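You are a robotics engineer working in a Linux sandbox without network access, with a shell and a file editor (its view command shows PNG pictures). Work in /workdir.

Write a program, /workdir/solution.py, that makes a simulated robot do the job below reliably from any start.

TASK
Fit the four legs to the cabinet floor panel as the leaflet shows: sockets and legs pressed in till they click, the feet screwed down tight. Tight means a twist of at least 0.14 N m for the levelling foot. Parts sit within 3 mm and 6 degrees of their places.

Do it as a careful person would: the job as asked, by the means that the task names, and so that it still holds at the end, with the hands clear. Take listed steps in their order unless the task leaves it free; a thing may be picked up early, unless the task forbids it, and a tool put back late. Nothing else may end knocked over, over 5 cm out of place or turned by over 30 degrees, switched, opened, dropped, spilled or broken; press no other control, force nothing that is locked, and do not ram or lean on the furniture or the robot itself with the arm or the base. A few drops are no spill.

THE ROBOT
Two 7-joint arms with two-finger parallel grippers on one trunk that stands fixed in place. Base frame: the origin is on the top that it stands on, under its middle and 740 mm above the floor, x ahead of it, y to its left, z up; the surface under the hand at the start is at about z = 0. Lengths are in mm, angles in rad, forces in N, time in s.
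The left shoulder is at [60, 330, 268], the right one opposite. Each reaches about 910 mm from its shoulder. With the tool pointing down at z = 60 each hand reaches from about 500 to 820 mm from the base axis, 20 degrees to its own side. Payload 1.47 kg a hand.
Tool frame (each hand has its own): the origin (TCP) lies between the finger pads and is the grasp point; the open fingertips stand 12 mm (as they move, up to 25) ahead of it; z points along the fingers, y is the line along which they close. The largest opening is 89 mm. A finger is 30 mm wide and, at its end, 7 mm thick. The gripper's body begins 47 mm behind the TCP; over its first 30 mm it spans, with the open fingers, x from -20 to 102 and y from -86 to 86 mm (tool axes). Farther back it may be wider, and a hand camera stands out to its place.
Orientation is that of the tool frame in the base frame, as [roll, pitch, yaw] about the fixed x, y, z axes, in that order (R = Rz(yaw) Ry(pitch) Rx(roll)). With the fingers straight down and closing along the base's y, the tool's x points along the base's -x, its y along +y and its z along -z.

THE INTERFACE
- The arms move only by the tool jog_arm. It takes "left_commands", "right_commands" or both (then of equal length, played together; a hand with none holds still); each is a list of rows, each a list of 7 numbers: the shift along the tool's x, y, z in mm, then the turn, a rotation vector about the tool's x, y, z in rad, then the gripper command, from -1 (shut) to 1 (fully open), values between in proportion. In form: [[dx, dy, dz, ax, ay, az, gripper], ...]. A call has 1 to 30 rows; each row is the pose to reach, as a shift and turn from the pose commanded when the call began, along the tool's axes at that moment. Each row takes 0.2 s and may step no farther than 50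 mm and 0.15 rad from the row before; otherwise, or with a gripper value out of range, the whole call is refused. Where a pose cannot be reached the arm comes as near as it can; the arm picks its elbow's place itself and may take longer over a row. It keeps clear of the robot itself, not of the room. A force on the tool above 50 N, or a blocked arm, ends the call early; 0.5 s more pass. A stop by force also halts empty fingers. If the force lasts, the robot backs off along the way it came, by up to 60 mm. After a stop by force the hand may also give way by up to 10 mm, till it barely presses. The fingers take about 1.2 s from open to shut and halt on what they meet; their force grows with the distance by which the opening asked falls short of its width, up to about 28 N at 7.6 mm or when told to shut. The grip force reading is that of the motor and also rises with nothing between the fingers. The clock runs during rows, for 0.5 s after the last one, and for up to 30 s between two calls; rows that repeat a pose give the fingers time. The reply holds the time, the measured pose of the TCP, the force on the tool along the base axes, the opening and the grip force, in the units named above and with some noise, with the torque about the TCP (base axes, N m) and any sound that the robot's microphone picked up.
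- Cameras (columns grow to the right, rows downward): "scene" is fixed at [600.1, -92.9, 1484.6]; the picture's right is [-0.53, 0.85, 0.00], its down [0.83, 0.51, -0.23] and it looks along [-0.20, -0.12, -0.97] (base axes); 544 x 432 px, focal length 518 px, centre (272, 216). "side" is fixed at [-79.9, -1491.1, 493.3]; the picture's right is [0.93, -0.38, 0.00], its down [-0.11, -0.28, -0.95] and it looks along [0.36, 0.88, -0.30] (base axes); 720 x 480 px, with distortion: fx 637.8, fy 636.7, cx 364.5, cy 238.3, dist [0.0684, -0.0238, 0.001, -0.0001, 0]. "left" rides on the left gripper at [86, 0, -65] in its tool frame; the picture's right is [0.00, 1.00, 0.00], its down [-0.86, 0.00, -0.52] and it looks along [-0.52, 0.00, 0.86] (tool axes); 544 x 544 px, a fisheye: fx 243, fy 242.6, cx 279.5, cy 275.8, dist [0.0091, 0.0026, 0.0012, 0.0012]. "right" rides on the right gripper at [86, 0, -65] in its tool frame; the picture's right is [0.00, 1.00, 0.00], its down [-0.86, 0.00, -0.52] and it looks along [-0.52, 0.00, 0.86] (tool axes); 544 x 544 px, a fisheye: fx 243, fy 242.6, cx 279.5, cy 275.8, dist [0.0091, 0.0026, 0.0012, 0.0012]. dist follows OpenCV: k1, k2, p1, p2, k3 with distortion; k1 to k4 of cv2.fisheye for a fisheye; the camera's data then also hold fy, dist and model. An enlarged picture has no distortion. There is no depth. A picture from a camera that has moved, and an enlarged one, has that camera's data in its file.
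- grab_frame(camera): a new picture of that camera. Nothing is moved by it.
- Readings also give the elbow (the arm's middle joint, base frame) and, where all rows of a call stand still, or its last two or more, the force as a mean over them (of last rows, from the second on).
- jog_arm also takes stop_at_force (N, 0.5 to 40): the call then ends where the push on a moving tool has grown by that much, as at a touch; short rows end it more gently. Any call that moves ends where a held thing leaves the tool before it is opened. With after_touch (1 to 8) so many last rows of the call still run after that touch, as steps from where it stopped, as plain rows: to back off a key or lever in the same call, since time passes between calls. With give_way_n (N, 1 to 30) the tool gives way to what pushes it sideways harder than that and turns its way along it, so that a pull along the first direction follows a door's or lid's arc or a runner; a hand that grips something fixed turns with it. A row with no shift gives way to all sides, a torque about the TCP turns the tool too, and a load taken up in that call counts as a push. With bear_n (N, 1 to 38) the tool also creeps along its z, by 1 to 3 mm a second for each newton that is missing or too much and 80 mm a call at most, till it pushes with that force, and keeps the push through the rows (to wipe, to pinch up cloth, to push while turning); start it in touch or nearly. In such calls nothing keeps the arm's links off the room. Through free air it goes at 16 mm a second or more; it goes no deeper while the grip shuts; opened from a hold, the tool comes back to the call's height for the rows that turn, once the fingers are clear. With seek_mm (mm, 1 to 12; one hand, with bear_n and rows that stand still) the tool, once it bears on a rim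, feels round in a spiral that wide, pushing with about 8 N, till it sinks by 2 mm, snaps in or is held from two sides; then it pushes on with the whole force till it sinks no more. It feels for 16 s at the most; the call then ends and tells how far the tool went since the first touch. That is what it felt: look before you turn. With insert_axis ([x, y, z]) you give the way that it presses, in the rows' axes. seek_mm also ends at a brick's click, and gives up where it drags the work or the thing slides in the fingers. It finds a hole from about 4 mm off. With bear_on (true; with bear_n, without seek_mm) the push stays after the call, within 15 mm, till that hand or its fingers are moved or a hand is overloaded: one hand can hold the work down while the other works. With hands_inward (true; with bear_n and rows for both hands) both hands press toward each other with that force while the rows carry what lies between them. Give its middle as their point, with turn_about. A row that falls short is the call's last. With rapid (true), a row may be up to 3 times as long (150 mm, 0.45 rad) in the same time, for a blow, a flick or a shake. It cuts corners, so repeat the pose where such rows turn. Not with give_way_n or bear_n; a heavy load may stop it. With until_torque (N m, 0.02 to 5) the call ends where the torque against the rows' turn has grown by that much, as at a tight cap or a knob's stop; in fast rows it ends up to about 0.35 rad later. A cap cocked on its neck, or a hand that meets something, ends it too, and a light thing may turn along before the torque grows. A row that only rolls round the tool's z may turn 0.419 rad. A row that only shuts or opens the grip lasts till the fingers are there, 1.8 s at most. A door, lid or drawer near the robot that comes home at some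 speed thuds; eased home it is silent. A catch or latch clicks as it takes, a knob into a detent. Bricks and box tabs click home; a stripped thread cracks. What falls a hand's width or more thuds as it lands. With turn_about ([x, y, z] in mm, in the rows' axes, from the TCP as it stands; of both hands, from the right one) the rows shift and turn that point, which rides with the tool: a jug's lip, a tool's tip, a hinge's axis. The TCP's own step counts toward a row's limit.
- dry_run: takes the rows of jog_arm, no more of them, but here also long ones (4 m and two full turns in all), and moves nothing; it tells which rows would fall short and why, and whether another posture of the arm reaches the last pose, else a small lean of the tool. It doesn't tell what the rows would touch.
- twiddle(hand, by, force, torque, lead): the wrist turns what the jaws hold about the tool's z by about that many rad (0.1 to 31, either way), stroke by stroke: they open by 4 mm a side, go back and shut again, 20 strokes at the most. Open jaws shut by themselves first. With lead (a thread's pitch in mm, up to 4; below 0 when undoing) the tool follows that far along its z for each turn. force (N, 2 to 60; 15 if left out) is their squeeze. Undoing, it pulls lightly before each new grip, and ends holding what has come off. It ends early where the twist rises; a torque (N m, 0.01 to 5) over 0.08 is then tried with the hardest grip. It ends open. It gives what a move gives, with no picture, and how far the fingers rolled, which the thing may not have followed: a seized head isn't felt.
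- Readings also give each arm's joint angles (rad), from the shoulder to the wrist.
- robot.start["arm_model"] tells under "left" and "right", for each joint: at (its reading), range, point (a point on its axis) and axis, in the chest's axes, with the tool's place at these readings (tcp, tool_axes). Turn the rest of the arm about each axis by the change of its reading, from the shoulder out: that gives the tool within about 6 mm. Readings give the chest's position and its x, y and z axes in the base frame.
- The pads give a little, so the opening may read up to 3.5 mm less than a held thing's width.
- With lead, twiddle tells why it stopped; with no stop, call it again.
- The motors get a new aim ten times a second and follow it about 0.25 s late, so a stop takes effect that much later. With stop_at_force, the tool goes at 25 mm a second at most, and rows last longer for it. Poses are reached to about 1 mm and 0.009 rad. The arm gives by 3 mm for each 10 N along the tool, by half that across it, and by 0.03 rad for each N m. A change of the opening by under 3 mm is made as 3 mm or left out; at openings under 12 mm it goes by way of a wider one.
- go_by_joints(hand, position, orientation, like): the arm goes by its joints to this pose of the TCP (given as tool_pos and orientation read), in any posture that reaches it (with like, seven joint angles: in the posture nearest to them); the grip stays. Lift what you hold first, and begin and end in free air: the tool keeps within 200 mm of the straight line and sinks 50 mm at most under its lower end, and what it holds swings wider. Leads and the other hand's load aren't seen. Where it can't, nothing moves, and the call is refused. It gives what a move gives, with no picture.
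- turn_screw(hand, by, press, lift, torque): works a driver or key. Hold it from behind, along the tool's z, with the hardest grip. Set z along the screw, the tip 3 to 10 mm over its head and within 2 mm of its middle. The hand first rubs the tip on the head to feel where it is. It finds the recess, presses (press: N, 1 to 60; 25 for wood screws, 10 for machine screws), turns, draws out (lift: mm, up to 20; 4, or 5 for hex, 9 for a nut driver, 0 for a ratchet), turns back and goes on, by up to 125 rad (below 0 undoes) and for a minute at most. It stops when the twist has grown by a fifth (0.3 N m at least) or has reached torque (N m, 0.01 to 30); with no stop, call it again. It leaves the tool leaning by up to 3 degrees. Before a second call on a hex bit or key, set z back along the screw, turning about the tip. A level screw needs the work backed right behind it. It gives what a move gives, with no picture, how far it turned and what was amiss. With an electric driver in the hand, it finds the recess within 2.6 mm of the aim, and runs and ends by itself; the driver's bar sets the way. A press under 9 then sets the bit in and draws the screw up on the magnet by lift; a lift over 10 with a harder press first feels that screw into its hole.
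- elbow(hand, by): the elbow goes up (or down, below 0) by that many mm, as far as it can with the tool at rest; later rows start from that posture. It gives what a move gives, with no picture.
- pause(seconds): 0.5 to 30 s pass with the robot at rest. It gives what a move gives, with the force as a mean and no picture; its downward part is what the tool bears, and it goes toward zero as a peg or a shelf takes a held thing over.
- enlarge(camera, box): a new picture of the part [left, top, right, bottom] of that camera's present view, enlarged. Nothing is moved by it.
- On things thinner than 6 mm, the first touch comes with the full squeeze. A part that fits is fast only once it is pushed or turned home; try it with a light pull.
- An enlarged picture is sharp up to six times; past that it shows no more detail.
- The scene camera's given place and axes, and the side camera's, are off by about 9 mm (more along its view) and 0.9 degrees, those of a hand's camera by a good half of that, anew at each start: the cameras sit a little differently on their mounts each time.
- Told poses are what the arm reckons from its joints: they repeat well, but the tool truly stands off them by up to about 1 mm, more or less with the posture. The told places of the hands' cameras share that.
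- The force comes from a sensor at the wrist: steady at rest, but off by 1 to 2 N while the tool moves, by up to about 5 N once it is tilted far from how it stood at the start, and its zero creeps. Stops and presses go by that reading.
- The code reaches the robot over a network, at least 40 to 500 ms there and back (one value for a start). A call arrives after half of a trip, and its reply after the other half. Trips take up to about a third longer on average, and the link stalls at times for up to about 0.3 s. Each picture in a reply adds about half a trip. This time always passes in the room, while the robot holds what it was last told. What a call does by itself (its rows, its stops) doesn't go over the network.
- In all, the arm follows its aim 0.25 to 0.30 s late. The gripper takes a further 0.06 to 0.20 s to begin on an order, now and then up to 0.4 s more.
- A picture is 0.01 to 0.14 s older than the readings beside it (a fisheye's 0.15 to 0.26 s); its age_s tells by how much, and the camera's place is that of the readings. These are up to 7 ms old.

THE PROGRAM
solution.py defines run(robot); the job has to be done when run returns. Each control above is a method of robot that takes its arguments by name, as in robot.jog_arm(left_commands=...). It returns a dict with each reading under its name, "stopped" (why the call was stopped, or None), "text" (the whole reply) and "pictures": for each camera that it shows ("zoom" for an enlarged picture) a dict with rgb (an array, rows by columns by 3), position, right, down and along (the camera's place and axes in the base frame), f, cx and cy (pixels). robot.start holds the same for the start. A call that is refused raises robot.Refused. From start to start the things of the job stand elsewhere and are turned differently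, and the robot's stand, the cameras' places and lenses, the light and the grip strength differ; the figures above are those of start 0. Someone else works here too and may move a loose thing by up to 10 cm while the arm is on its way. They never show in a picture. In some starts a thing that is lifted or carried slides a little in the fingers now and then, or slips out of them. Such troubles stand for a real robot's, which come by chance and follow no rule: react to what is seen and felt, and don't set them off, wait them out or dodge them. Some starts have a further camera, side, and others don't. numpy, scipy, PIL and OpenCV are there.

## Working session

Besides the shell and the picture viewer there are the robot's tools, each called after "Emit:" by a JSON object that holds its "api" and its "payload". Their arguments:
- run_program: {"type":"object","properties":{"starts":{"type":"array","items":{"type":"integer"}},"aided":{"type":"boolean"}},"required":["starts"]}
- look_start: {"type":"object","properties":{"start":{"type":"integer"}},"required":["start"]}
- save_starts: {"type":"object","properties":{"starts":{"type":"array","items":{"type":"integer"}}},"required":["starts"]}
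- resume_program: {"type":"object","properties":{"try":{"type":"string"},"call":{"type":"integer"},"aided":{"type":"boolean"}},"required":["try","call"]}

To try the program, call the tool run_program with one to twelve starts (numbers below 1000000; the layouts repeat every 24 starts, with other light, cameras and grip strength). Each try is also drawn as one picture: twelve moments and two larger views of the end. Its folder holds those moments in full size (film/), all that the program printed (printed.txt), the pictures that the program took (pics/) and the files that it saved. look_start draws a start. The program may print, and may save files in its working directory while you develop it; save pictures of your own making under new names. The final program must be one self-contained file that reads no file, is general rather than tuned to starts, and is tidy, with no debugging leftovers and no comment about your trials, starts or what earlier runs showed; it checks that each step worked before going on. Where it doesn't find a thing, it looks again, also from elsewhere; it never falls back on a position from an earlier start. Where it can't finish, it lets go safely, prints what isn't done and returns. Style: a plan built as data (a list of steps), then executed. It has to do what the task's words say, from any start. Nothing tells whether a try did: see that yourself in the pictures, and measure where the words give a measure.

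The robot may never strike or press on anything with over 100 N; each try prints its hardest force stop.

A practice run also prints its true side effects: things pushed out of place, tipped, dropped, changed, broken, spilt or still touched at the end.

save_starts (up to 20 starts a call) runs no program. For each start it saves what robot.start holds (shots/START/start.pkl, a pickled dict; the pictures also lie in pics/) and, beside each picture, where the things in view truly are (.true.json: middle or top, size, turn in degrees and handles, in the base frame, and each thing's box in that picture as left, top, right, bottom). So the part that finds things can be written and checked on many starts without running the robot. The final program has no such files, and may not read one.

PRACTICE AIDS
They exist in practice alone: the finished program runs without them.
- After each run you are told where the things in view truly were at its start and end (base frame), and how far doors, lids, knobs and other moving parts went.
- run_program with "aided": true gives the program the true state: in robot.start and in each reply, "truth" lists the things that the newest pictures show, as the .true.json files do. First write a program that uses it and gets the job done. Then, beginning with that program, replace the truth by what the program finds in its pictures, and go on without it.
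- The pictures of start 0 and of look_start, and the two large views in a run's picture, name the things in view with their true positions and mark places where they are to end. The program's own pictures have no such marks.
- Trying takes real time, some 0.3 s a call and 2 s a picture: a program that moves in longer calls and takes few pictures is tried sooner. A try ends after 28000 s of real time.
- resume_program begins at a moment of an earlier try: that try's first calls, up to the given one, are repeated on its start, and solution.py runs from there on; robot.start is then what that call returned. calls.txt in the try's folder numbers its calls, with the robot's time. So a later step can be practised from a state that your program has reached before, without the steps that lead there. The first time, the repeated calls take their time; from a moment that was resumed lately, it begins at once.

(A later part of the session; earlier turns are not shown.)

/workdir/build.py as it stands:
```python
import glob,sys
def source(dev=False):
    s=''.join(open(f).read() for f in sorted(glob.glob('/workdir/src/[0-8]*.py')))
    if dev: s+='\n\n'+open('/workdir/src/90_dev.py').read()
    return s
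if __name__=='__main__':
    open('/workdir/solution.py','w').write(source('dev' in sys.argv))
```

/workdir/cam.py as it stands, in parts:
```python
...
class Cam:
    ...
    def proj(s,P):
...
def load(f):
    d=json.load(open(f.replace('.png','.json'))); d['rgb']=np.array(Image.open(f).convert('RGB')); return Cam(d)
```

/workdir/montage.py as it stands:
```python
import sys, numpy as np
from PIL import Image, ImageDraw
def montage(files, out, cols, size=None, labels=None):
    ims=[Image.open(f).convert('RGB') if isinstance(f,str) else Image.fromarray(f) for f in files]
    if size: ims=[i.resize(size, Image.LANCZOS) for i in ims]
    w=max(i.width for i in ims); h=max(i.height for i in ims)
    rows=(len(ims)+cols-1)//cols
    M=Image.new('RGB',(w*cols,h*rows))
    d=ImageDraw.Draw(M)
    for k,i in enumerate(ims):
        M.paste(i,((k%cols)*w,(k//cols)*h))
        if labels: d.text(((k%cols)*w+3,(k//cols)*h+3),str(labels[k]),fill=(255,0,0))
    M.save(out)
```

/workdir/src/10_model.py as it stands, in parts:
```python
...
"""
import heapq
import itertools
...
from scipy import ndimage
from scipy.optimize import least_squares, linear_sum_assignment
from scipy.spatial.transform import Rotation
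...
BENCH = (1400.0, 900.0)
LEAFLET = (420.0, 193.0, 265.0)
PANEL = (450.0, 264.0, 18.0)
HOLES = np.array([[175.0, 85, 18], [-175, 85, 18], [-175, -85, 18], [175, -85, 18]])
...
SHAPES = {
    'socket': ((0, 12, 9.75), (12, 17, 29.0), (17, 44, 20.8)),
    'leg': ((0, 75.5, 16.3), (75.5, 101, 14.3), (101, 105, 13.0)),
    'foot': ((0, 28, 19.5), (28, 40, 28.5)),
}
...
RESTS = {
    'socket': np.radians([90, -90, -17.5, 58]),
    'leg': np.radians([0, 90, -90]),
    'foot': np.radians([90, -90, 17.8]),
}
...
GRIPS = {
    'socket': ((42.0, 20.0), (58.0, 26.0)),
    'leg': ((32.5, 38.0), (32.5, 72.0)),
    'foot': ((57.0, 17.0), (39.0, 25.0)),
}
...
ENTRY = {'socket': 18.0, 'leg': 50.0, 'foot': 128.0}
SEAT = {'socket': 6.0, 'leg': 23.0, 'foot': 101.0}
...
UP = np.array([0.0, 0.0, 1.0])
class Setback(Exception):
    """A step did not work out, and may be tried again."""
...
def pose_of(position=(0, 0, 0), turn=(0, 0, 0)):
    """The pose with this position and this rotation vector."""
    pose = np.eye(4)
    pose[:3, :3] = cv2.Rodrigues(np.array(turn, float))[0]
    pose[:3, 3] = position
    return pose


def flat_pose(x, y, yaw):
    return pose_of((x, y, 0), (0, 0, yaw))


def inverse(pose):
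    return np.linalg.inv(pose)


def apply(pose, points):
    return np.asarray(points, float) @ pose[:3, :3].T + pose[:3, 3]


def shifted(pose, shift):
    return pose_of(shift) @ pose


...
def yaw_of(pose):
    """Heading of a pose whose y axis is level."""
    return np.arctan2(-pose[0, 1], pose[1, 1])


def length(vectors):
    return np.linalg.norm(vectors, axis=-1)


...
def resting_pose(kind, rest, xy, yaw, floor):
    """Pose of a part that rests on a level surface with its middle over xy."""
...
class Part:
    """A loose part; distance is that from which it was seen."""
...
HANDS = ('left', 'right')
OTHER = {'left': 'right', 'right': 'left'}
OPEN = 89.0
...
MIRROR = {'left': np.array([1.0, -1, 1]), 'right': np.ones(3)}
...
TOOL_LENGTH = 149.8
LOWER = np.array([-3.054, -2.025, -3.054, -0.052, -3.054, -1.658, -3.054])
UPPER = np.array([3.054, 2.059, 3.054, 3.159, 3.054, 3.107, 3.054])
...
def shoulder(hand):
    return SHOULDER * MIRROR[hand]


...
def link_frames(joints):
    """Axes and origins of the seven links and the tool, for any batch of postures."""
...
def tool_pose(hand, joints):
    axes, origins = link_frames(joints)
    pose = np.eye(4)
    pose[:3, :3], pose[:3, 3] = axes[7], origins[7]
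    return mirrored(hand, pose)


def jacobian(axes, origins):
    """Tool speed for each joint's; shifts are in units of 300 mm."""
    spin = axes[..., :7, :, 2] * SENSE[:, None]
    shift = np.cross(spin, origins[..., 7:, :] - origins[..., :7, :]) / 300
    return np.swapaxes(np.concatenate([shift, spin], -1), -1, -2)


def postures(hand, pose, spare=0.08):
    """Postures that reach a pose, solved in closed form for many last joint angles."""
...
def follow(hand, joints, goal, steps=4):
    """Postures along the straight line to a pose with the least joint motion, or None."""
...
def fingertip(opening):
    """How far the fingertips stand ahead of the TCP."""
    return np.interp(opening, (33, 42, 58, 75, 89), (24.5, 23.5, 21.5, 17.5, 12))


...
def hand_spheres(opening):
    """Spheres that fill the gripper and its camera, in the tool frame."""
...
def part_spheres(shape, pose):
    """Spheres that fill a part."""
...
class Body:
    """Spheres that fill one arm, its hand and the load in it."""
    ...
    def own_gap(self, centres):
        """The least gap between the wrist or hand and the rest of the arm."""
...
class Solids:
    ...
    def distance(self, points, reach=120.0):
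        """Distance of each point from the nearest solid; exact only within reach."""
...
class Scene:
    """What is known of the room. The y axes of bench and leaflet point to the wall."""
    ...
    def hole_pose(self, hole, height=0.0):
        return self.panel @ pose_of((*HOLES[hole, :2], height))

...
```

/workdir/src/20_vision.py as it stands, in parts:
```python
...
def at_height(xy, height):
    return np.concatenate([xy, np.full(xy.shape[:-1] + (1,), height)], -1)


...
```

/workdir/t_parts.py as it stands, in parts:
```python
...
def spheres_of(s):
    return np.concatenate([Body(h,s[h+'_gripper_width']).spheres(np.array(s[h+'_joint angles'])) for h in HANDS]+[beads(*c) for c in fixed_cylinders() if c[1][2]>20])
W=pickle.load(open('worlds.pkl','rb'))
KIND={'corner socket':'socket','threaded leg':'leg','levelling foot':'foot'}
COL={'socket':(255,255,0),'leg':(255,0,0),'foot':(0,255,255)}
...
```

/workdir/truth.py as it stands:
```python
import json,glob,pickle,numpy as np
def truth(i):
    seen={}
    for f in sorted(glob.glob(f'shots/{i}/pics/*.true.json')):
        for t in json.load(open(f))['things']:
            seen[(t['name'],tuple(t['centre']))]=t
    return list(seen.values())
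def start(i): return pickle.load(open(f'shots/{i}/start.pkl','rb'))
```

```bash
cd /workdir && cat > src/40_plan.py <<'E'
# ------------------------------------------------------------------ planning

PAD = 16.0          # half the width of a finger pad
HOVER = 100.0       # the hand comes straight down from this far above its work
CAMERA = pose_of((86, 0, -65), (0, -0.5427, 0)) @ flat_pose(0, 0, np.pi / 2)
GRIP_ANGLES = np.radians(np.arange(-165, 181, 15))
SPINS = np.radians(np.arange(0, 360, 15))
LEVERS = np.array([800, 750, 500, 500, 260, 260, 130])
# A place to work: the tool's pose there, and the postures there and above it.
Station = namedtuple('Station', 'cost pose low high')
# A way to hold a part: its pose in the tool frame, and the width between the pads.
Grasp = namedtuple('Grasp', 'angle pose width')
# A way to move a part; spot is its pose at a stop on the way, or None for the hole.
Transfer = namedtuple('Transfer', 'cost hand part grasp opening pick place spot')


def grasp_of(part, angle):
    """Pads across the part's axis; at angle 0 the fingers point along it, from its upper end."""
    sine, cosine = np.sin(angle), np.cos(angle)
    from_below = cosine < -0.3
    width, stop = GRIPS[part.kind][int(from_below)]
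    tip = fingertip(width)
    overlap = 12.5 if part.kind == 'leg' and not part.standing else PAD
    axis = np.array([sine, 0, -cosine])
    across = np.array([cosine * (1 if angle >= 0 else -1), 0, abs(sine)])
    along = (PAD if from_below else -PAD) * abs(sine) - tip * cosine - stop
    origin = across * (PAD * abs(cosine) + tip * abs(sine) - overlap) + axis * along
    return Grasp(angle, pose_of(origin, (0, np.pi - angle, 0)), width)


def tool_poses(pose, grasp, skews=(0,)):
    """Poses of the tool that hold a part at this pose, with the pads upright."""
    spins = SPINS if abs(pose[2, 2]) > 0.99 else (0, np.pi)
    poses = [pose @ flat_pose(0, 0, spin) @ inverse(grasp.pose) for spin in spins]
    return [shifted(flat_pose(0, 0, skew) @ shifted(tool, -tool[:3, 3]), tool[:3, 3])
            for tool in poses if tool[2, 2] < 0.02 for skew in skews]


def strain(joints):
    """How awkward postures are: near a limit, twisted or short of freedom."""
    spare = np.minimum(joints - LOWER, UPPER - joints)
    rates = jacobian(*link_frames(joints))
    freedom = np.sqrt(np.abs(np.linalg.det(rates @ np.swapaxes(rates, -1, -2))))
    return (np.exp(-spare / 0.2).sum(-1) + 0.15 * joints[..., 2] ** 2 + 0.07 * joints[..., 4] ** 2
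            + 0.3 * np.maximum(-joints[..., 5], 0) + 0.08 / (freedom + 0.03))


class Planner:
    """Finds grasps, viewpoints and ways for one arm while the other stays parked."""

    def __init__(self, scene, rig):
        self.scene, self.rig = scene, rig
        self.random = np.random.default_rng(1)
        self.parking = {}

    def solids(self, hand, parked=True, **skip):
        other = OTHER[hand]
        joints = self.parking[other] if parked else self.rig.joints(other)
        spheres = Body(other).spheres(joints)
        return self.scene.solids(spheres + (0, 0, 0, 8), **skip)

    @staticmethod
    def gaps(body, solids, joints):
        """For each posture, the least gap around the arm and that around the hand."""
        centres = body.centres(joints)
        moving = body.link > 0
        gaps = solids.distance(centres[:, moving]) - body.radius[moving]
        in_hand = body.link[moving] == 7
        return np.minimum(gaps[:, ~in_hand].min(1), body.own_gap(centres) + 4), gaps[:, in_hand].min(1)

    def choose_parking(self):
        """For each arm a folded posture that is clear of the room and far from the work."""
        solids = self.scene.solids()
        for hand in HANDS:
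            joints = np.array([(swing, -0.55, 0, 2.25, 0, 1.44, 0) for swing in np.arange(-2.7, 0.8, 0.15)])
            body = Body(hand)
            gap = np.minimum(*self.gaps(body, solids, joints))
            tips = body.centres(joints)[:, -1]
            room = np.minimum(length(tips - shoulder(OTHER[hand])), 900) + np.minimum(
                length((tips - self.scene.panel[:3, 3])[:, :2]), 450)
            self.parking[hand] = joints[np.argmax(room + 12 * np.minimum(gap, 50))]

    def station(self, hand, poses, openings, solids, rise=HOVER, least_gap=1.5):
        """The easiest of these tool poses that the hand can come straight down to, or None."""
        poses = [pose for pose in poses
                 if length(pose[:3, 3] - TOOL_LENGTH * pose[:3, 2] - shoulder(hand)) < 772]
        if not poses:
            return None
        spheres = np.concatenate([hand_spheres(round(opening)) for opening in openings])
        points = np.array([apply(pose, spheres[:, :3]) for pose in poses])
        lifts = np.linspace(0, rise, 4 if rise else 1)[:, None, None, None] * UP
        gaps = np.sort((solids.distance(points + lifts) - spheres[:, 3]).min(0), 1)[:, :12]
        options = []
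        for pose, gap in zip(poses, gaps):
            joints = postures(hand, pose) if gap[0] > least_gap else []
            if len(joints):
                costs = strain(joints) + np.exp(-gap / 8).mean() + 0.03 * np.abs(joints - self.rig.joints(hand)).sum(1)
                options += [(costs[i], pose, joints[i]) for i in np.argsort(costs)[:60]]
        options.sort(key=lambda option: option[0])
        body, best = Body(hand, max(openings)), None
        for first in range(0, min(len(options), 480), 40):
            batch = options[first:first + 40]
            if best and batch[0][0] > best.cost:
                break
            gaps = self.gaps(body, solids, np.array([joints for _, _, joints in batch]))[0]
            costs = np.array([cost for cost, _, _ in batch]) + np.exp(-np.maximum(gaps, 0) / 25)
            for i in [i for i in np.argsort(costs) if gaps[i] > 9][:6]:
                if best and costs[i] > best.cost:
                    break
                _, pose, joints = batch[i]
                way = follow(hand, joints, shifted(pose, rise * UP), 3)
                if way is not None and self.gaps(body, solids, way)[0].min() > 9:
                    best = Station(costs[i], pose, joints, way[-1])
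        return best

    def pick_station(self, hand, part, grasp, skews=(0,)):
        """Where to take a part with this grasp, and how far to open for it."""
        solids = self.solids(hand, skip_part=part)
        poses = tool_poses(part.pose, grasp, skews)
        for play, cost in ((10, 0), (4.5, 0.6)) if skews == (0,) else ((25, 0),):
            opening = min(grasp.width + 2 * play, OPEN)
            pick = self.station(hand, poses, (grasp.width, opening), solids)
            if pick:
                return pick._replace(cost=pick.cost + cost), opening
        return None, None

    def hole_station(self, hand, kind, hole, grasp):
        """Where to hold a part home in a hole. A foot needs room for the hand to turn."""
        solids = self.solids(hand, skip_hole=hole)
        poses = tool_poses(self.scene.hole_pose(hole, SEAT[kind]), grasp)
        rise = ENTRY[kind] - SEAT[kind] + 55
        place = self.station(hand, poses, (grasp.width, grasp.width + 16), solids, rise)
        if place and kind == 'foot':
            turned = np.tile(place.low, (24, 1))
            turned[:, 6] = SPINS - np.pi
            gap = np.minimum(*self.gaps(Body(hand, 70), solids, turned)).min()
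            return place._replace(cost=place.cost + 3 * np.exp(-gap / 15)) if gap > 0 else None
        return place

    def direct(self, part, hole, places, hands=HANDS):
        """The best way to fit a part without putting it down, or None; places caches stations."""
        best = None
        for hand, angle in itertools.product(hands, sorted(GRIP_ANGLES, key=lambda a: awkward(part.kind, a))):
            cost = awkward(part.kind, angle)
            grasp = grasp_of(part, angle)
            if cost > (best.cost - 1.0 if best else 9) or not tool_poses(part.pose, grasp):
                continue
            key = (hand, angle, part.standing)
            if key not in places:
                places[key] = self.hole_station(hand, part.kind, hole, grasp)
            if not places[key] or (best and cost + places[key].cost > best.cost - 0.3):
                continue
            pick, opening = self.pick_station(hand, part, grasp)
            if pick and (not best or cost + pick.cost + places[key].cost < best.cost):
                best = Transfer(cost + pick.cost + places[key].cost, hand, part, grasp, opening, pick, places[key], None)
        return best

    def spots(self, part, hands):
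        """Free places to put a part down, the handiest for these hands first."""
        scene = self.scene
        points = at_height(GRID[::3, ::3].reshape(-1, 2), 0)
        inset = scene.inset(scene.panel, PANEL, points)
        points[inset > 0, 2] = PANEL[2]
        points = points[(scene.inset(scene.bench, BENCH, points) > 130) & (np.abs(inset) > 75)]
        room = scene.solids(skip_part=part).distance(points + 100 * UP)
        others = [other.middle for other in scene.loose if other is not part] + list(apply(scene.panel, HOLES))
        apart = length(points[:, None, :2] - np.array(others)[:, :2]).min(1)
        costs = sum(((length((points - shoulder(hand))[:, :2]) - 420) / 200) ** 2 for hand in hands)
        costs = costs + 3 * np.exp((90 - apart) / 40) + length(points - part.middle) / 1500
        chosen = []
        for i in np.argsort(costs):
            if room[i] > 85 and apart[i] > 95 and all(length(points[i] - point) > 120 for point in chosen):
                chosen.append(points[i])
                if len(chosen) == 3:
                    break
        return chosen

    def put_station(self, hand, part, grasp, spot):
        return self.station(hand, tool_poses(spot, grasp), (grasp.width, min(grasp.width + 16, OPEN)),
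                            self.solids(hand, skip_part=part))

    def resting_options(self, kind, rest, point):
        standing = abs(np.sin(RESTS[kind][rest])) > 0.99
        return [resting_pose(kind, rest, point[:2], yaw, point[2]) for yaw in ([0] if standing else SPINS[::3])]

    def by_stop(self, part, hole, places):
        """The best way to move a part to where it can be taken anew, or None."""
        picks = []
        for skews in ((0,), (-0.35, 0.35), (-0.7, 0.7))[:1 if part.standing else 3]:
            for hand, angle in itertools.product(HANDS, GRIP_ANGLES):
                grasp = grasp_of(part, angle)
                pick, opening = self.pick_station(hand, part, grasp, skews)
                if pick:
                    picks.append((pick.cost + (1 + pick.pose[2, 2]), hand, grasp, opening, pick))
            if picks:
                break
        picks.sort(key=lambda option: option[0])
        finishers = [hand for (hand, *_), place in places.items() if place]
        finisher = min(finishers or HANDS, key=lambda hand: length(self.scene.hole_pose(hole)[:3, 3] - shoulder(hand)))
        # A part that cannot be set upright in one go is first laid on its side.
        for rest in (0, 2) if part.kind != 'leg' else (0, 1):
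            best = None
            for cost, hand, grasp, opening, pick in picks:
                if best and cost > best.cost - 2:
                    break
                for point in self.spots(part, (hand, finisher)):
                    for spot in self.resting_options(part.kind, rest, point):
                        place = self.put_station(hand, part, grasp, spot)
                        if not place or (best and cost + place.cost > best.cost - 1):
                            continue
                        onward = self.onward(part, Part(part.kind, rest, spot), hole, places)
                        if onward < np.inf and (not best or cost + place.cost + onward < best.cost):
                            best = Transfer(cost + place.cost + onward, hand, part, grasp, opening, pick, place, spot)
                    if best:
                        break
            if best:
                return best
        return None

    def onward(self, part, moved, hole, places):
        """The cost of fitting a part once it has been moved."""
        loose = self.scene.loose
        self.scene.loose = [other for other in loose if other is not part]
        transfer = self.direct(moved, hole, places)
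        self.scene.loose = loose
        return transfer.cost if transfer else 20 if moved.rest == 2 and part.rest != 2 else np.inf

    def transfer(self, kind, hole):
        """How to bring the most suitable loose part of a kind to a hole, or nearer to it."""
        scene = self.scene
        parts = [part for part in scene.loose if part.kind == kind]
        holes = [other for other in range(len(HOLES)) if kind not in scene.fitted[other]]

        def effort(part, other):
            ends = np.array([part.middle, scene.hole_pose(other)[:3, 3]])
            return length(ends[0] - ends[1]) / 1000 + min(
                (((length((ends - shoulder(hand))[:, :2]) - 420) / 250) ** 4).sum() for hand in HANDS)

        efforts = np.array([[effort(part, other) for other in holes] for part in parts])
        ranks = efforts[:, holes.index(hole)].argsort().argsort() + 1.0
        for row, column in zip(*linear_sum_assignment(efforts)):
            ranks[row] *= holes[column] != hole
        ranks += [2.5 * part.failures + 5 * (part.distance > SIGHT) for part in parts]
        parts = [parts[i] for i in np.argsort(ranks)]
        places = {}
        for way, part in ((self.direct, parts[0]), (self.by_stop, parts[0]),
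                          *itertools.product((self.direct, self.by_stop), parts[1:])):
            transfer = way(part, hole, places)
            if transfer:
                return transfer
        raise Setback(f'no {kind} can be brought to hole {hole + 1}')

    def viewpoint(self, hand, target, heights, headings=SPINS[::2]):
        """A station from which the hand's camera has a point in the clear part of its picture."""
        solids = self.solids(hand)
        for pitches in ((0.0, -0.35), (0.35,), (0.7,)):
            poses = []
            for height, heading, pitch in itertools.product(heights, headings, pitches):
                tool = pose_of((0, 0, height), (0, 0, heading)) @ pose_of(turn=(0, np.pi - pitch, 0))
                camera = tool @ CAMERA
                ray = camera[:3, :3] @ (0, -0.25, 1)
                poses.append(shifted(tool, target - camera[:3, 3] - ray * (target[2] - camera[2, 3]) / ray[2]))
            station = self.station(hand, poses, (OPEN,), solids, rise=0, least_gap=25)
            if station:
                return station
        return None

    def route(self, body, goal):
        """Postures that lead clear of everything from the present one to the goal."""
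        hand, start = body.hand, self.rig.joints(body.hand)
        solids = self.solids(hand, parked=False)
        loaded = len(body.link) > len(Body(hand).link)

        def clearance(joints):
            tips = link_frames(joints)[1][:, 7] * MIRROR[hand]
            gap = np.minimum(np.minimum(*self.gaps(body, solids, joints)), tips[:, 2] - 70)
            if loaded:
                # What slips out has to land where it can be taken up again.
                gap = np.minimum.reduce([gap, self.scene.inset(self.scene.bench, BENCH, tips) / 3, (450 - tips[:, 2]) / 2,
                                         20 - self.scene.inset(self.scene.leaflet, LEAFLET, tips) / 3])
            return gap

        nodes = [start, goal]
        for joints, rise in itertools.product((start, goal, (start + goal) / 2), (0, 80, 170)):
            way = follow(hand, joints, shifted(tool_pose(hand, joints), rise * UP), 3)
            nodes += [] if way is None else [way[-1]]
        nodes, blocked, checked = np.array(nodes), set(), set()
        for spread in (0.25, 0.45, 0.7, 1.0):
            share = self.random.random((120, 1))
            extra = start * share + goal * (1 - share) + spread * self.random.normal(size=(120, 7))
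            extra[:, 1] -= spread / 2
            nodes = np.concatenate([nodes, np.clip(extra, LOWER + 0.15, UPPER - 0.15)])
            gaps = clearance(nodes)
            usable = np.flatnonzero((gaps > 22) | (np.arange(len(nodes)) < 2))
            travel = np.abs(nodes[usable, None] - nodes[usable]) @ LEVERS
            costs = travel + 300
            for a, b in blocked:
                costs[np.ix_(usable == a, usable == b)] = costs[np.ix_(usable == b, usable == a)] = np.inf
            for _ in range(60):
                before = csgraph.dijkstra(costs, indices=1, return_predecessors=True)[1]
                path = [0]
                while path[-1] != 1 and before[path[-1]] >= 0:
                    path.append(before[path[-1]])
                if path[-1] != 1:
                    break
                for i, j in zip(path, path[1:]):
                    a, b = usable[i], usable[j]
                    share = np.linspace(0, 1, int(min(travel[i, j] / 40, 70)) + 3)
                    # The way may be as tight as its ends are, but only near them.
                    need = np.minimum(18, np.minimum(gaps[a] - 3 + share * travel[i, j] / 40,
                                                     gaps[b] - 3 + (1 - share) * travel[i, j] / 40))
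                    if (a, b) not in checked and (clearance(nodes[a] + share[:, None] * (nodes[b] - nodes[a])) < need).any():
                        blocked.add((a, b))
                        costs[i, j] = costs[j, i] = np.inf
                        break
                    checked.add((a, b))
                else:
                    return nodes[usable[path]]
        raise Setback(f'the {hand} arm finds no clear way')


def awkward(kind, angle):
    """How unsuited a grip angle is for putting a part home."""
    if kind == 'foot':
        return 0 if abs(angle) < 0.01 else np.inf
    if abs(angle) > 1.6:
        return np.inf
    return 1.5 * abs(angle) if kind == 'socket' else abs(abs(angle) - 0.85) * (1.2 if abs(angle) > 0.85 else 0.3)


def pieces(hand, start, goal):
    """Stops on a straight way through joint space, so close that the tool moves nearly straight between them."""
    tips = link_frames(np.linspace(start, goal, 9))[1][:, 7]
    bow = length(tips - np.linspace(tips[0], tips[-1], 9)).max()
    sag = min(tips[0, 2], tips[-1, 2]) - tips[:, 2].min()
    if bow < 130 and sag < 30 and (np.abs(goal - start) < (1.3, 1.3, 1.0, 1.3, 1.3, 1.3, 2.8)).all():
        return [goal]
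    middle = (start + goal) / 2
    return pieces(hand, start, middle) + pieces(hand, middle, goal)


E
sed -i 's/^import heapq$//; s/^from scipy.optimize import least_squares, linear_sum_assignment/from scipy.optimize import linear_sum_assignment\nfrom scipy.sparse import csgraph/' src/10_model.py
cat > t_plan.py <<'E'
from build import source
exec(source())
from truth import *
import time,pickle,sys
W=pickle.load(open('worlds.pkl','rb'))
KIND={'corner socket':'socket','threaded leg':'leg','levelling foot':'foot'}
class FakeRig:
    def __init__(s,st): s.q={h:np.array(st[h+'_joint angles']) for h in HANDS}
    def joints(s,h): return s.q[h]
def true_scene(i):
    sc=Scene();sc.bench,sc.leaflet,sc.panel=W[i if i else 24]
    seen={}
    for k in (i,i+24):
      if k<40:
        for t in truth(k):
            if not any(n==t['name'] and length(np.subtract(c,t['centre']))<20 for n,c in seen): seen[(t['name'],tuple(t['centre']))]=t
    for t in seen.values():
        x,y=t['centre'][:2];a=np.radians(t['yaw'])
        if t['name'] in KIND: sc.loose.append(Part(KIND[t['name']],0,resting_pose(KIND[t['name']],0,(x,y),a,0)))
        elif 'panel' in t['name']: sc.panel=flat_pose(x,y,a)
        elif 'leaflet' in t['name']: sc.leaflet=flat_pose(x,y,a+np.pi*round((yaw_of(sc.leaflet)-a)/np.pi))
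    return sc
def simulate(i,verbose=False):
    sc=true_scene(i);rig=FakeRig(start(i));P=Planner(sc,rig);P.choose_parking();out=[];t0=time.time();npc=0
    for h in HANDS: rig.q[h]=P.parking[h]
    def go(body,q):
        nonlocal npc
        r=P.route(body,q);npc+=sum(len(pieces(body.hand,a,b)) for a,b in zip(r,r[1:]));rig.q[body.hand]=q
    for kind in SHAPES:
        for hole in range(4):
            if not any(p.kind==kind for p in sc.loose): out.append('NONE');sc.fitted[hole].append(kind);continue
            try:
              for _ in range(4):
                t=time.time();T=P.transfer(kind,hole);h=T.hand
                out.append(f"{kind[0]}{h[0].upper()}{np.degrees(T.grasp.angle):.0f}{'*' if T.spot is not None else ''}({T.cost:.1f})")
                if verbose: print(out[-1],T.part.middle.round(),T.opening,T.pick.low.round(2),T.place.low.round(2),'%.1f'%(time.time()-t))
                if length(rig.q[OTHER[h]]-P.parking[OTHER[h]])>.1: go(Body(OTHER[h]),P.parking[OTHER[h]])
                go(Body(h),T.pick.high);sc.loose.remove(T.part)
                go(Body(h,T.grasp.width,part_spheres(T.part.shape,T.grasp.pose)),T.place.high)
                if T.spot is None: break
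                sc.loose.append(Part(kind,int(np.argmin(np.abs(np.sin(RESTS[kind])-T.spot[2,2]))),T.spot))
            except Setback as e: out.append('FAIL '+str(e))
            sc.fitted[hole].append(kind)
    print(i,'%.0fs'%(time.time()-t0),npc,[round(P.parking[h][0],1).item() for h in HANDS],' '.join(out),flush=True)
if __name__=='__main__':
    print(np.round(CAMERA,3)) if len(sys.argv)<3 else 0
    for i in map(int,sys.argv[1:]): simulate(i,len(sys.argv)<3)
E
export OMP_NUM_THREADS=1 OPENBLAS_NUM_THREADS=1; python3 t_plan.py 0
```

```text
[[  0.     -0.856  -0.516  86.   ]
 [  1.      0.      0.      0.   ]
 [  0.     -0.516   0.856 -65.   ]
 [  0.      0.      0.      1.   ]]
sR0(1.2) [ 568. -645.   22.] 62.0 [-0.56  0.65  0.01  1.68 -0.01  0.81 -0.08] [-0.32 -0.06  0.11  2.72  0.01  0.48  0.  ] 0.2
sR0(1.0) [429.  80.  22.] 62.0 [ 0.83  0.52  0.01  1.9  -0.01  0.72 -0.08] [ 0.61  0.17  0.11  2.42 -0.03  0.55 -0.08] 0.1
sR0(1.2) [192. 101.  22.] 62.0 [ 1.15  0.26  0.12  2.32 -0.06  0.57 -0.08] [ 1.12 -0.15 -0.06  2.82 -0.02  0.47  0.  ] 0.2
sR-30(1.8) [ 357. -729.   22.] 62.0 [-0.91  0.77  0.01  1.43 -0.05  1.46 -0.08] [-0.36 -0.15 -0.01  2.78 -0.08  1.04 -0.08] 0.4
lR-45(1.7) [  36. -587.   16.] 52.5 [-2.29  0.53 -0.35  2.7  -1.89 -0.92 -0.16] [-0.21  0.47 -0.01  1.89  0.01  1.57  0.  ] 0.4
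lR-45(1.0) [531. -22.  16.] 52.5 [ 1.01  0.87 -0.21  1.45 -0.55  1.27  2.32] [ 0.68  0.72 -0.02  1.47  0.09  1.74  0.08] 0.3
lR-45(1.1) [286. 223.  16.] 52.5 [ 0.79  0.66  0.33  2.32 -0.14 -0.55 -0.24] [ 1.05  0.39  0.02  2.02 -0.01  1.52  0.  ] 0.3
lR-45(1.6) [  63. -476.   16.] 52.5 [-0.33  1.25 -1.46  2.61  1.02  1.87  2.48] [-0.39  0.02 -0.21  2.54  0.11  1.37  0.08] 0.4
fR0(0.8) [ 516. -521.   20.] 77.0 [-0.35  0.38 -0.04  2.15  0.03  0.61  0.16] [-0.31 -0.32  0.1   2.63  0.04  0.82  0.24] 0.1
fL0(0.9) [598. 118.  20.] 77.0 [ 0.33  0.6   0.05  1.77 -0.04  0.76  0.  ] [ 0.7   0.2   0.18  2.06 -0.05  0.88  0.16] 0.1
fL0(0.9) [470. 164.  20.] 77.0 [ 0.25  0.25  0.13  2.35 -0.06  0.54  0.08] [ 1.   -0.05  0.2   2.37  0.01  0.82 -0.08] 0.1
fR0(2.7) [ 246. -553.   20.] 77.0 [-0.83 -0.17 -0.05  2.89 -0.02  0.42  0.08] [-0.78 -1.19  0.36  3.07  0.35  1.26  0.  ] 0.1
0 5s 37 [-2.6, -2.6] sR0(1.2) sR0(1.0) sR0(1.2) sR-30(1.8) lR-45(1.7) lR-45(1.0) lR-45(1.1) lR-45(1.6) fR0(0.8) fL0(0.9) FAIL the left arm finds no clear way fL0(0.9) FAIL the left arm finds no clear way fR0(2.7)
```

```bash
cd /workdir && python3 - <<'E'
s=open('src/40_plan.py').read()
old=s[s.index("            joints = np.array([(swing, -0.55"):s.index("    def station(self")]
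new='''            joints = np.array([(swing, -0.8, 0, 2.45, 0, 1.49, 0) for swing in np.arange(0.6, -2.3, -0.1)])
            body = Body(hand)
            gap = np.minimum.accumulate(np.minimum(*self.gaps(body, solids, joints)))
            tips = body.centres(joints)[:, -1]
            room = np.minimum(length(tips - shoulder(OTHER[hand])), 850) + np.minimum(
                length((tips - self.scene.panel[:3, 3])[:, :2]), 450)
            self.parking[hand] = joints[np.argmax(room + 12 * np.minimum(gap, 45))]

'''
s=s.replace(old,new)
open('src/40_plan.py','w').write(s)
E
export OMP_NUM_THREADS=1 OPENBLAS_NUM_THREADS=1; python3 -c "
from build import source
exec(source())
for q in ((0,-.55,0,2.25,0,1.44,0),(0,-.8,0,2.45,0,1.49,0)):
    print(tool_pose('right',q).round(2)[:3,2:].T, link_frames(np.array(q))[1][3].round())
"; (python3 t_plan.py 0 1 2 3 4 5 6 7 8 9 10 11 > p1.txt & python3 t_plan.py 12 13 14 15 16 17 18 19 20 21 22 23 > p2.txt; wait); cat p1.txt p2.txt
```

```text
[[   0.      0.     -1.  ]
 [ 377.63 -330.    331.28]] [ -48. -330.  545.]
[[   0.      0.     -1.  ]
 [ 310.34 -330.    313.28]] [-114. -330.  510.]
0 4s 41 [-0.5, -1.5] sR0(1.2) sR0(1.0) sR0(1.2) sR-30(1.8) lR-45(1.7) lR-45(1.0) lR-45(1.1) lR-45(1.6) fR0(0.8) fL0(0.8) fL0(0.7) fR0(2.6)
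1 4s 49 [-1.8, -0.5] sL-15(1.4) sL0(1.0) sL-15(1.6) sR15(1.7) lL-45(1.2) lL-45(1.3) lL-60(2.6) lL-45(1.0) fL0(1.1) fL0(0.8) fL0(2.1) fR0(1.1)
2 6s 41 [-1.9, -0.5] sR0(1.0) sL0(1.2) sL-30(1.7) sR-15(1.6) lR-45(1.0) lL-105*(2.9) lL-45(1.1) lL-45(1.1) lL90(2.9) FAIL the left arm finds no clear way fL0(0.7) fL0(0.8) fL0(1.6) fL0(1.1)
3 4s 41 [-0.5, -1.4] sR0(1.1) sR-15(1.7) sR0(1.1) sR-30(1.8) lR-45(1.9) lL-45(1.1) lL-45(2.2) lR-45(1.1) fR0(0.7) fL0(0.9) fL0(0.9) fR0(1.0)
4 4s 45 [-1.1, -0.5] sL0(1.1) sL0(1.0) sL-15(1.5) sR-30(2.1) lL-45(1.2) lL-45(1.0) lR-30(1.5) lR-45(1.4) fL0(0.8) fL0(1.2) fL0(1.7) fL0(0.8)
5 5s 55 [-0.8, -0.5] sL-15(1.6) sR15(1.5) sR15(1.6) sL-15(1.8) lL-45(1.1) lR-45(1.2) lL-60(2.1) lR-45(1.2) fR0(0.8) fL0(0.8) fL0(1.1) fR0(1.1)
6 5s 56 [-2.0, -0.5] sL-15(1.4) sL0(1.1) sL-30(1.8) sR-15(1.3) lL-45(1.2) lL-45(1.1) lL-45(1.1) lL75(2.2) fR0(0.8) fL0(1.0) fL0(2.2) fR-15*(2.1) fL0(1.2)
7 5s 50 [-1.6, -0.5] sL0(1.1) sL0(1.2) sL-30(2.0) sR-15(1.5) lR75(1.7) lL135*(4.3) lR-45(1.5) lL-45(1.1) lL-45(1.2) fL0(0.7) fL0(0.8) fL0(1.1) fL0(1.1)
8 3s 47 [-1.5, -0.5] sL0(1.2) sL0(1.1) sL-15(1.6) sR0(1.3) lL-45(1.2) lL60(1.3) lL-45(1.1) FAIL no leg can be brought to hole 4 fL0(0.9) fL0(0.7) fL0(2.7) fL0(2.7)
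9 4s 39 [-0.5, -1.5] sR0(1.1) sR0(1.0) sR0(1.1) sR-30(1.9) lR-45(1.1) lL-45(1.3) lR-45(1.2) lR-45(1.5) fR0(0.7) fR0(1.1) fR0(1.7) fR0(1.7)
10 6s 37 [-1.5, -0.5] sR-15(1.7) sL0(1.1) sL-30(1.8) FAIL no socket can be brought to hole 4 lL-45(1.2) lL-105*(3.1) lL-45(1.4) lL-45(1.0) lR60(1.6) fL0(0.9) fL0(0.8) fL0(1.5) fL0(1.3)
11 6s 53 [-0.7, -0.5] sR0(1.3) sL0(1.1) sR15(1.5) sL-15(1.6) lR-45(1.2) lL60(2.7) lL90(2.9) lL60(1.6) fR0(0.9) fL0(1.4) fL0(3.1) fR0(1.5)
12 7s 45 [0.2, -1.3] sR-15(1.4) sR0(1.3) sR-15(2.9) sR0(1.0) lR75(1.7) lR75(1.8) lL-45(1.3) lR-45(1.2) fR0(0.7) fL0(1.4) fR0(3.0) FAIL the right arm finds no clear way fR15*(2.4) fR0(0.7)
13 6s 58 [-1.7, 0.1] sL30(1.8) sL0(1.1) sR-30(2.0) sR-15(1.3) lL-45(1.2) lL-45(1.1) lR60(1.4) lL-60(1.5) fL15*(1.7) fL0(0.7) fL0(0.9) fL0(2.3) fR-15*(1.6) fL0(0.9)
14 4s 50 [-0.7, -0.5] sR0(1.1) sL0(1.1) sL-30(1.9) sL-15(1.4) lR-45(1.2) lL-45(1.1) lL-45(1.3) lR-30(1.5) fL0(0.8) fL0(1.5) fL0(2.5) fL0(1.1)
15 9s 58 [0.0, -1.7] sL0(1.0) sL-45(2.3) sR0(1.4) sR0(1.0) lL-45(1.3) lR-60(1.7) lR-45(1.1) lR105*(2.5) lR-45(1.1) fL0(1.1) fR60*(21.7) FAIL the right arm finds no clear way fR-15*(2.5) fR0(0.9) fR0(0.7)
16 3s 39 [-0.5, -1.4] sR0(1.2) sR0(0.9) sR0(1.1) sR-15(1.6) lR-45(1.2) lL-45(1.2) lR-45(1.2) lR-45(1.2) fR0(0.8) fL0(0.9) fL0(0.7) fR0(1.3)
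17 4s 39 [-0.8, -0.5] sR-15(1.3) sL-15(1.4) sL-15(1.7) sL-30(1.7) lR-45(1.1) lL75(1.8) lL-45(1.4) lL-45(1.2) fL0(1.0) fL0(0.9) fL0(1.4) fL-30*(1.7) fL0(0.8)
18 5s 48 [-0.7, -0.5] sR0(1.0) sL0(1.3) sR15(1.4) sR-15(1.5) lR-45(1.1) lL60(1.5) lL-45(1.2) lL-105*(2.8) lL-45(1.1) fR0(0.8) fL0(1.0) fL0(3.0) fL0(0.9)
19 4s 47 [-0.9, -0.5] sR-15(1.3) sL-15(1.4) sL-30(2.1) sL-30(1.7) lR-45(1.2) lL-45(1.3) lL-30(1.5) lL-60(1.4) fR0(0.8) fL0(0.8) fL0(1.4) fR0(2.4)
20 4s 48 [-1.5, 0.1] sR-45(2.4) sL-30(1.8) sL0(0.9) sL0(1.1) lR-45(1.3) lR-30(1.2) lL-60(1.4) lL-45(1.0) fL0(2.7) fL0(0.9) fL0(0.7) fL0(0.8)
21 4s 48 [-0.5, -1.5] sR0(1.2) sR0(0.9) sL-15(1.6) sR-15(1.6) lR-45(1.2) lR-60(1.3) lL-30(1.9) lR-45(1.2) fR0(0.8) fL0(0.8) fL0(0.7) fR0(1.6)
22 13s 42 [-0.8, -0.5] sL0(1.3) sR-15(1.5) FAIL the right arm finds no clear way sR-15(1.6) sL45(2.3) lL-120*(3.2) lR90(5.5) FAIL the right arm finds no clear way lR-60(1.7) FAIL the right arm finds no clear way lR-60(1.7) FAIL the right arm finds no clear way lL-45(1.1) fL-30*(1.8) fL0(0.9) fL0(0.8) fR0(1.3) FAIL the right arm finds no clear way fL0(0.8)
23 5s 40 [-0.5, -1.7] sR0(1.1) sR0(1.0) sR-15(1.3) sR-15(1.5) lR-45(1.2) lR-45(1.1) lR90(2.5) lR-45(1.5) fR0(0.8) fL0(0.8) fL0(1.0) fR0(2.0)
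```

```bash
cd /workdir && cat > t_mast.py <<'E'
from t_parts import *
from cam import Cam,load
ims=[]
def show(C,S=5,c=(0,0,70)):
    c0=C.proj(np.array(c,float)).astype(int)
    im=cv2.warpAffine(C.rgb,np.array([[S,0,320-S*c0[0]],[0,S,320-S*c0[1]]],float),(640,640),flags=cv2.INTER_CUBIC)
    im=(255*(im/255.)**.6).astype(np.uint8)
    P=lambda p:tuple(np.round((C.proj(np.array(p,float))-c0)*S+320).astype(int))
    for z in(88,100):
        pts=[(-110,-35,z),(90,-35,z),(90,35,z),(-110,35,z)]
        for a,b in zip(pts,pts[1:]+pts[:1]): cv2.line(im,P(a),P(b),(255,0,0) if z==88 else (0,255,0))
    for z,r in((0,48),(50,48)):
        for a in np.arange(0,6.3,.2): cv2.circle(im,P((r*np.cos(a),r*np.sin(a),z)),1,(255,255,0))
    ims.append(im)
for f in('006_left','009_left','016_left','025_right'): show(load(f'runs/012_start18/pics/{f}.png'),4)
for i in(8,10,34,5): show(Cam(start(i)['pictures']['scene']),5)
n=0
for i in range(40):
    p=start(i)['pictures']
    if 'side' in p:
        C=Cam(p['side']);u=C.proj(np.array([0,0,70.]))
        if 40<u[0]<680 and 40<u[1]<440 and n<4 and i not in(0,): show(C,5);n+=1
montage(ims,'m1.png',4,(500,500))
E
python3 t_mast.py; python3 -c "
from truth import *
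for i in (8,10,19,20,22,12,9): print(i,[(t['name'][-4:],t['centre'][:2],t['yaw']) for t in truth(i) if np.hypot(*t['centre'][:2])<190])"
```

```text
8 [(' leg', [109.0, -23.0], 68.0)]
10 [('cket', [108.0, 8.0], 169.0), ('cket', [83.0, 110.0], -7.0)]
19 [('cket', [129.0, 50.0], -146.0), ('cket', [92.0, -165.0], -126.0)]
20 [('cket', [90.0, -47.0], 112.0), ('cket', [59.0, 92.0], -35.0)]
22 [('cket', [-118.0, 13.0], 178.0), ('cket', [71.0, 145.0], 78.0), ('foot', [130.0, -16.0], -3.0)]
12 [('cket', [85.0, -63.0], 88.0), ('foot', [151.0, 13.0], 151.0), ('cket', [110.0, 96.0], -32.0), ('foot', [15.0, -154.0], -175.0)]
9 [('foot', [121.0, -104.0], 79.0), ('foot', [140.0, 65.0], 177.0)]
```

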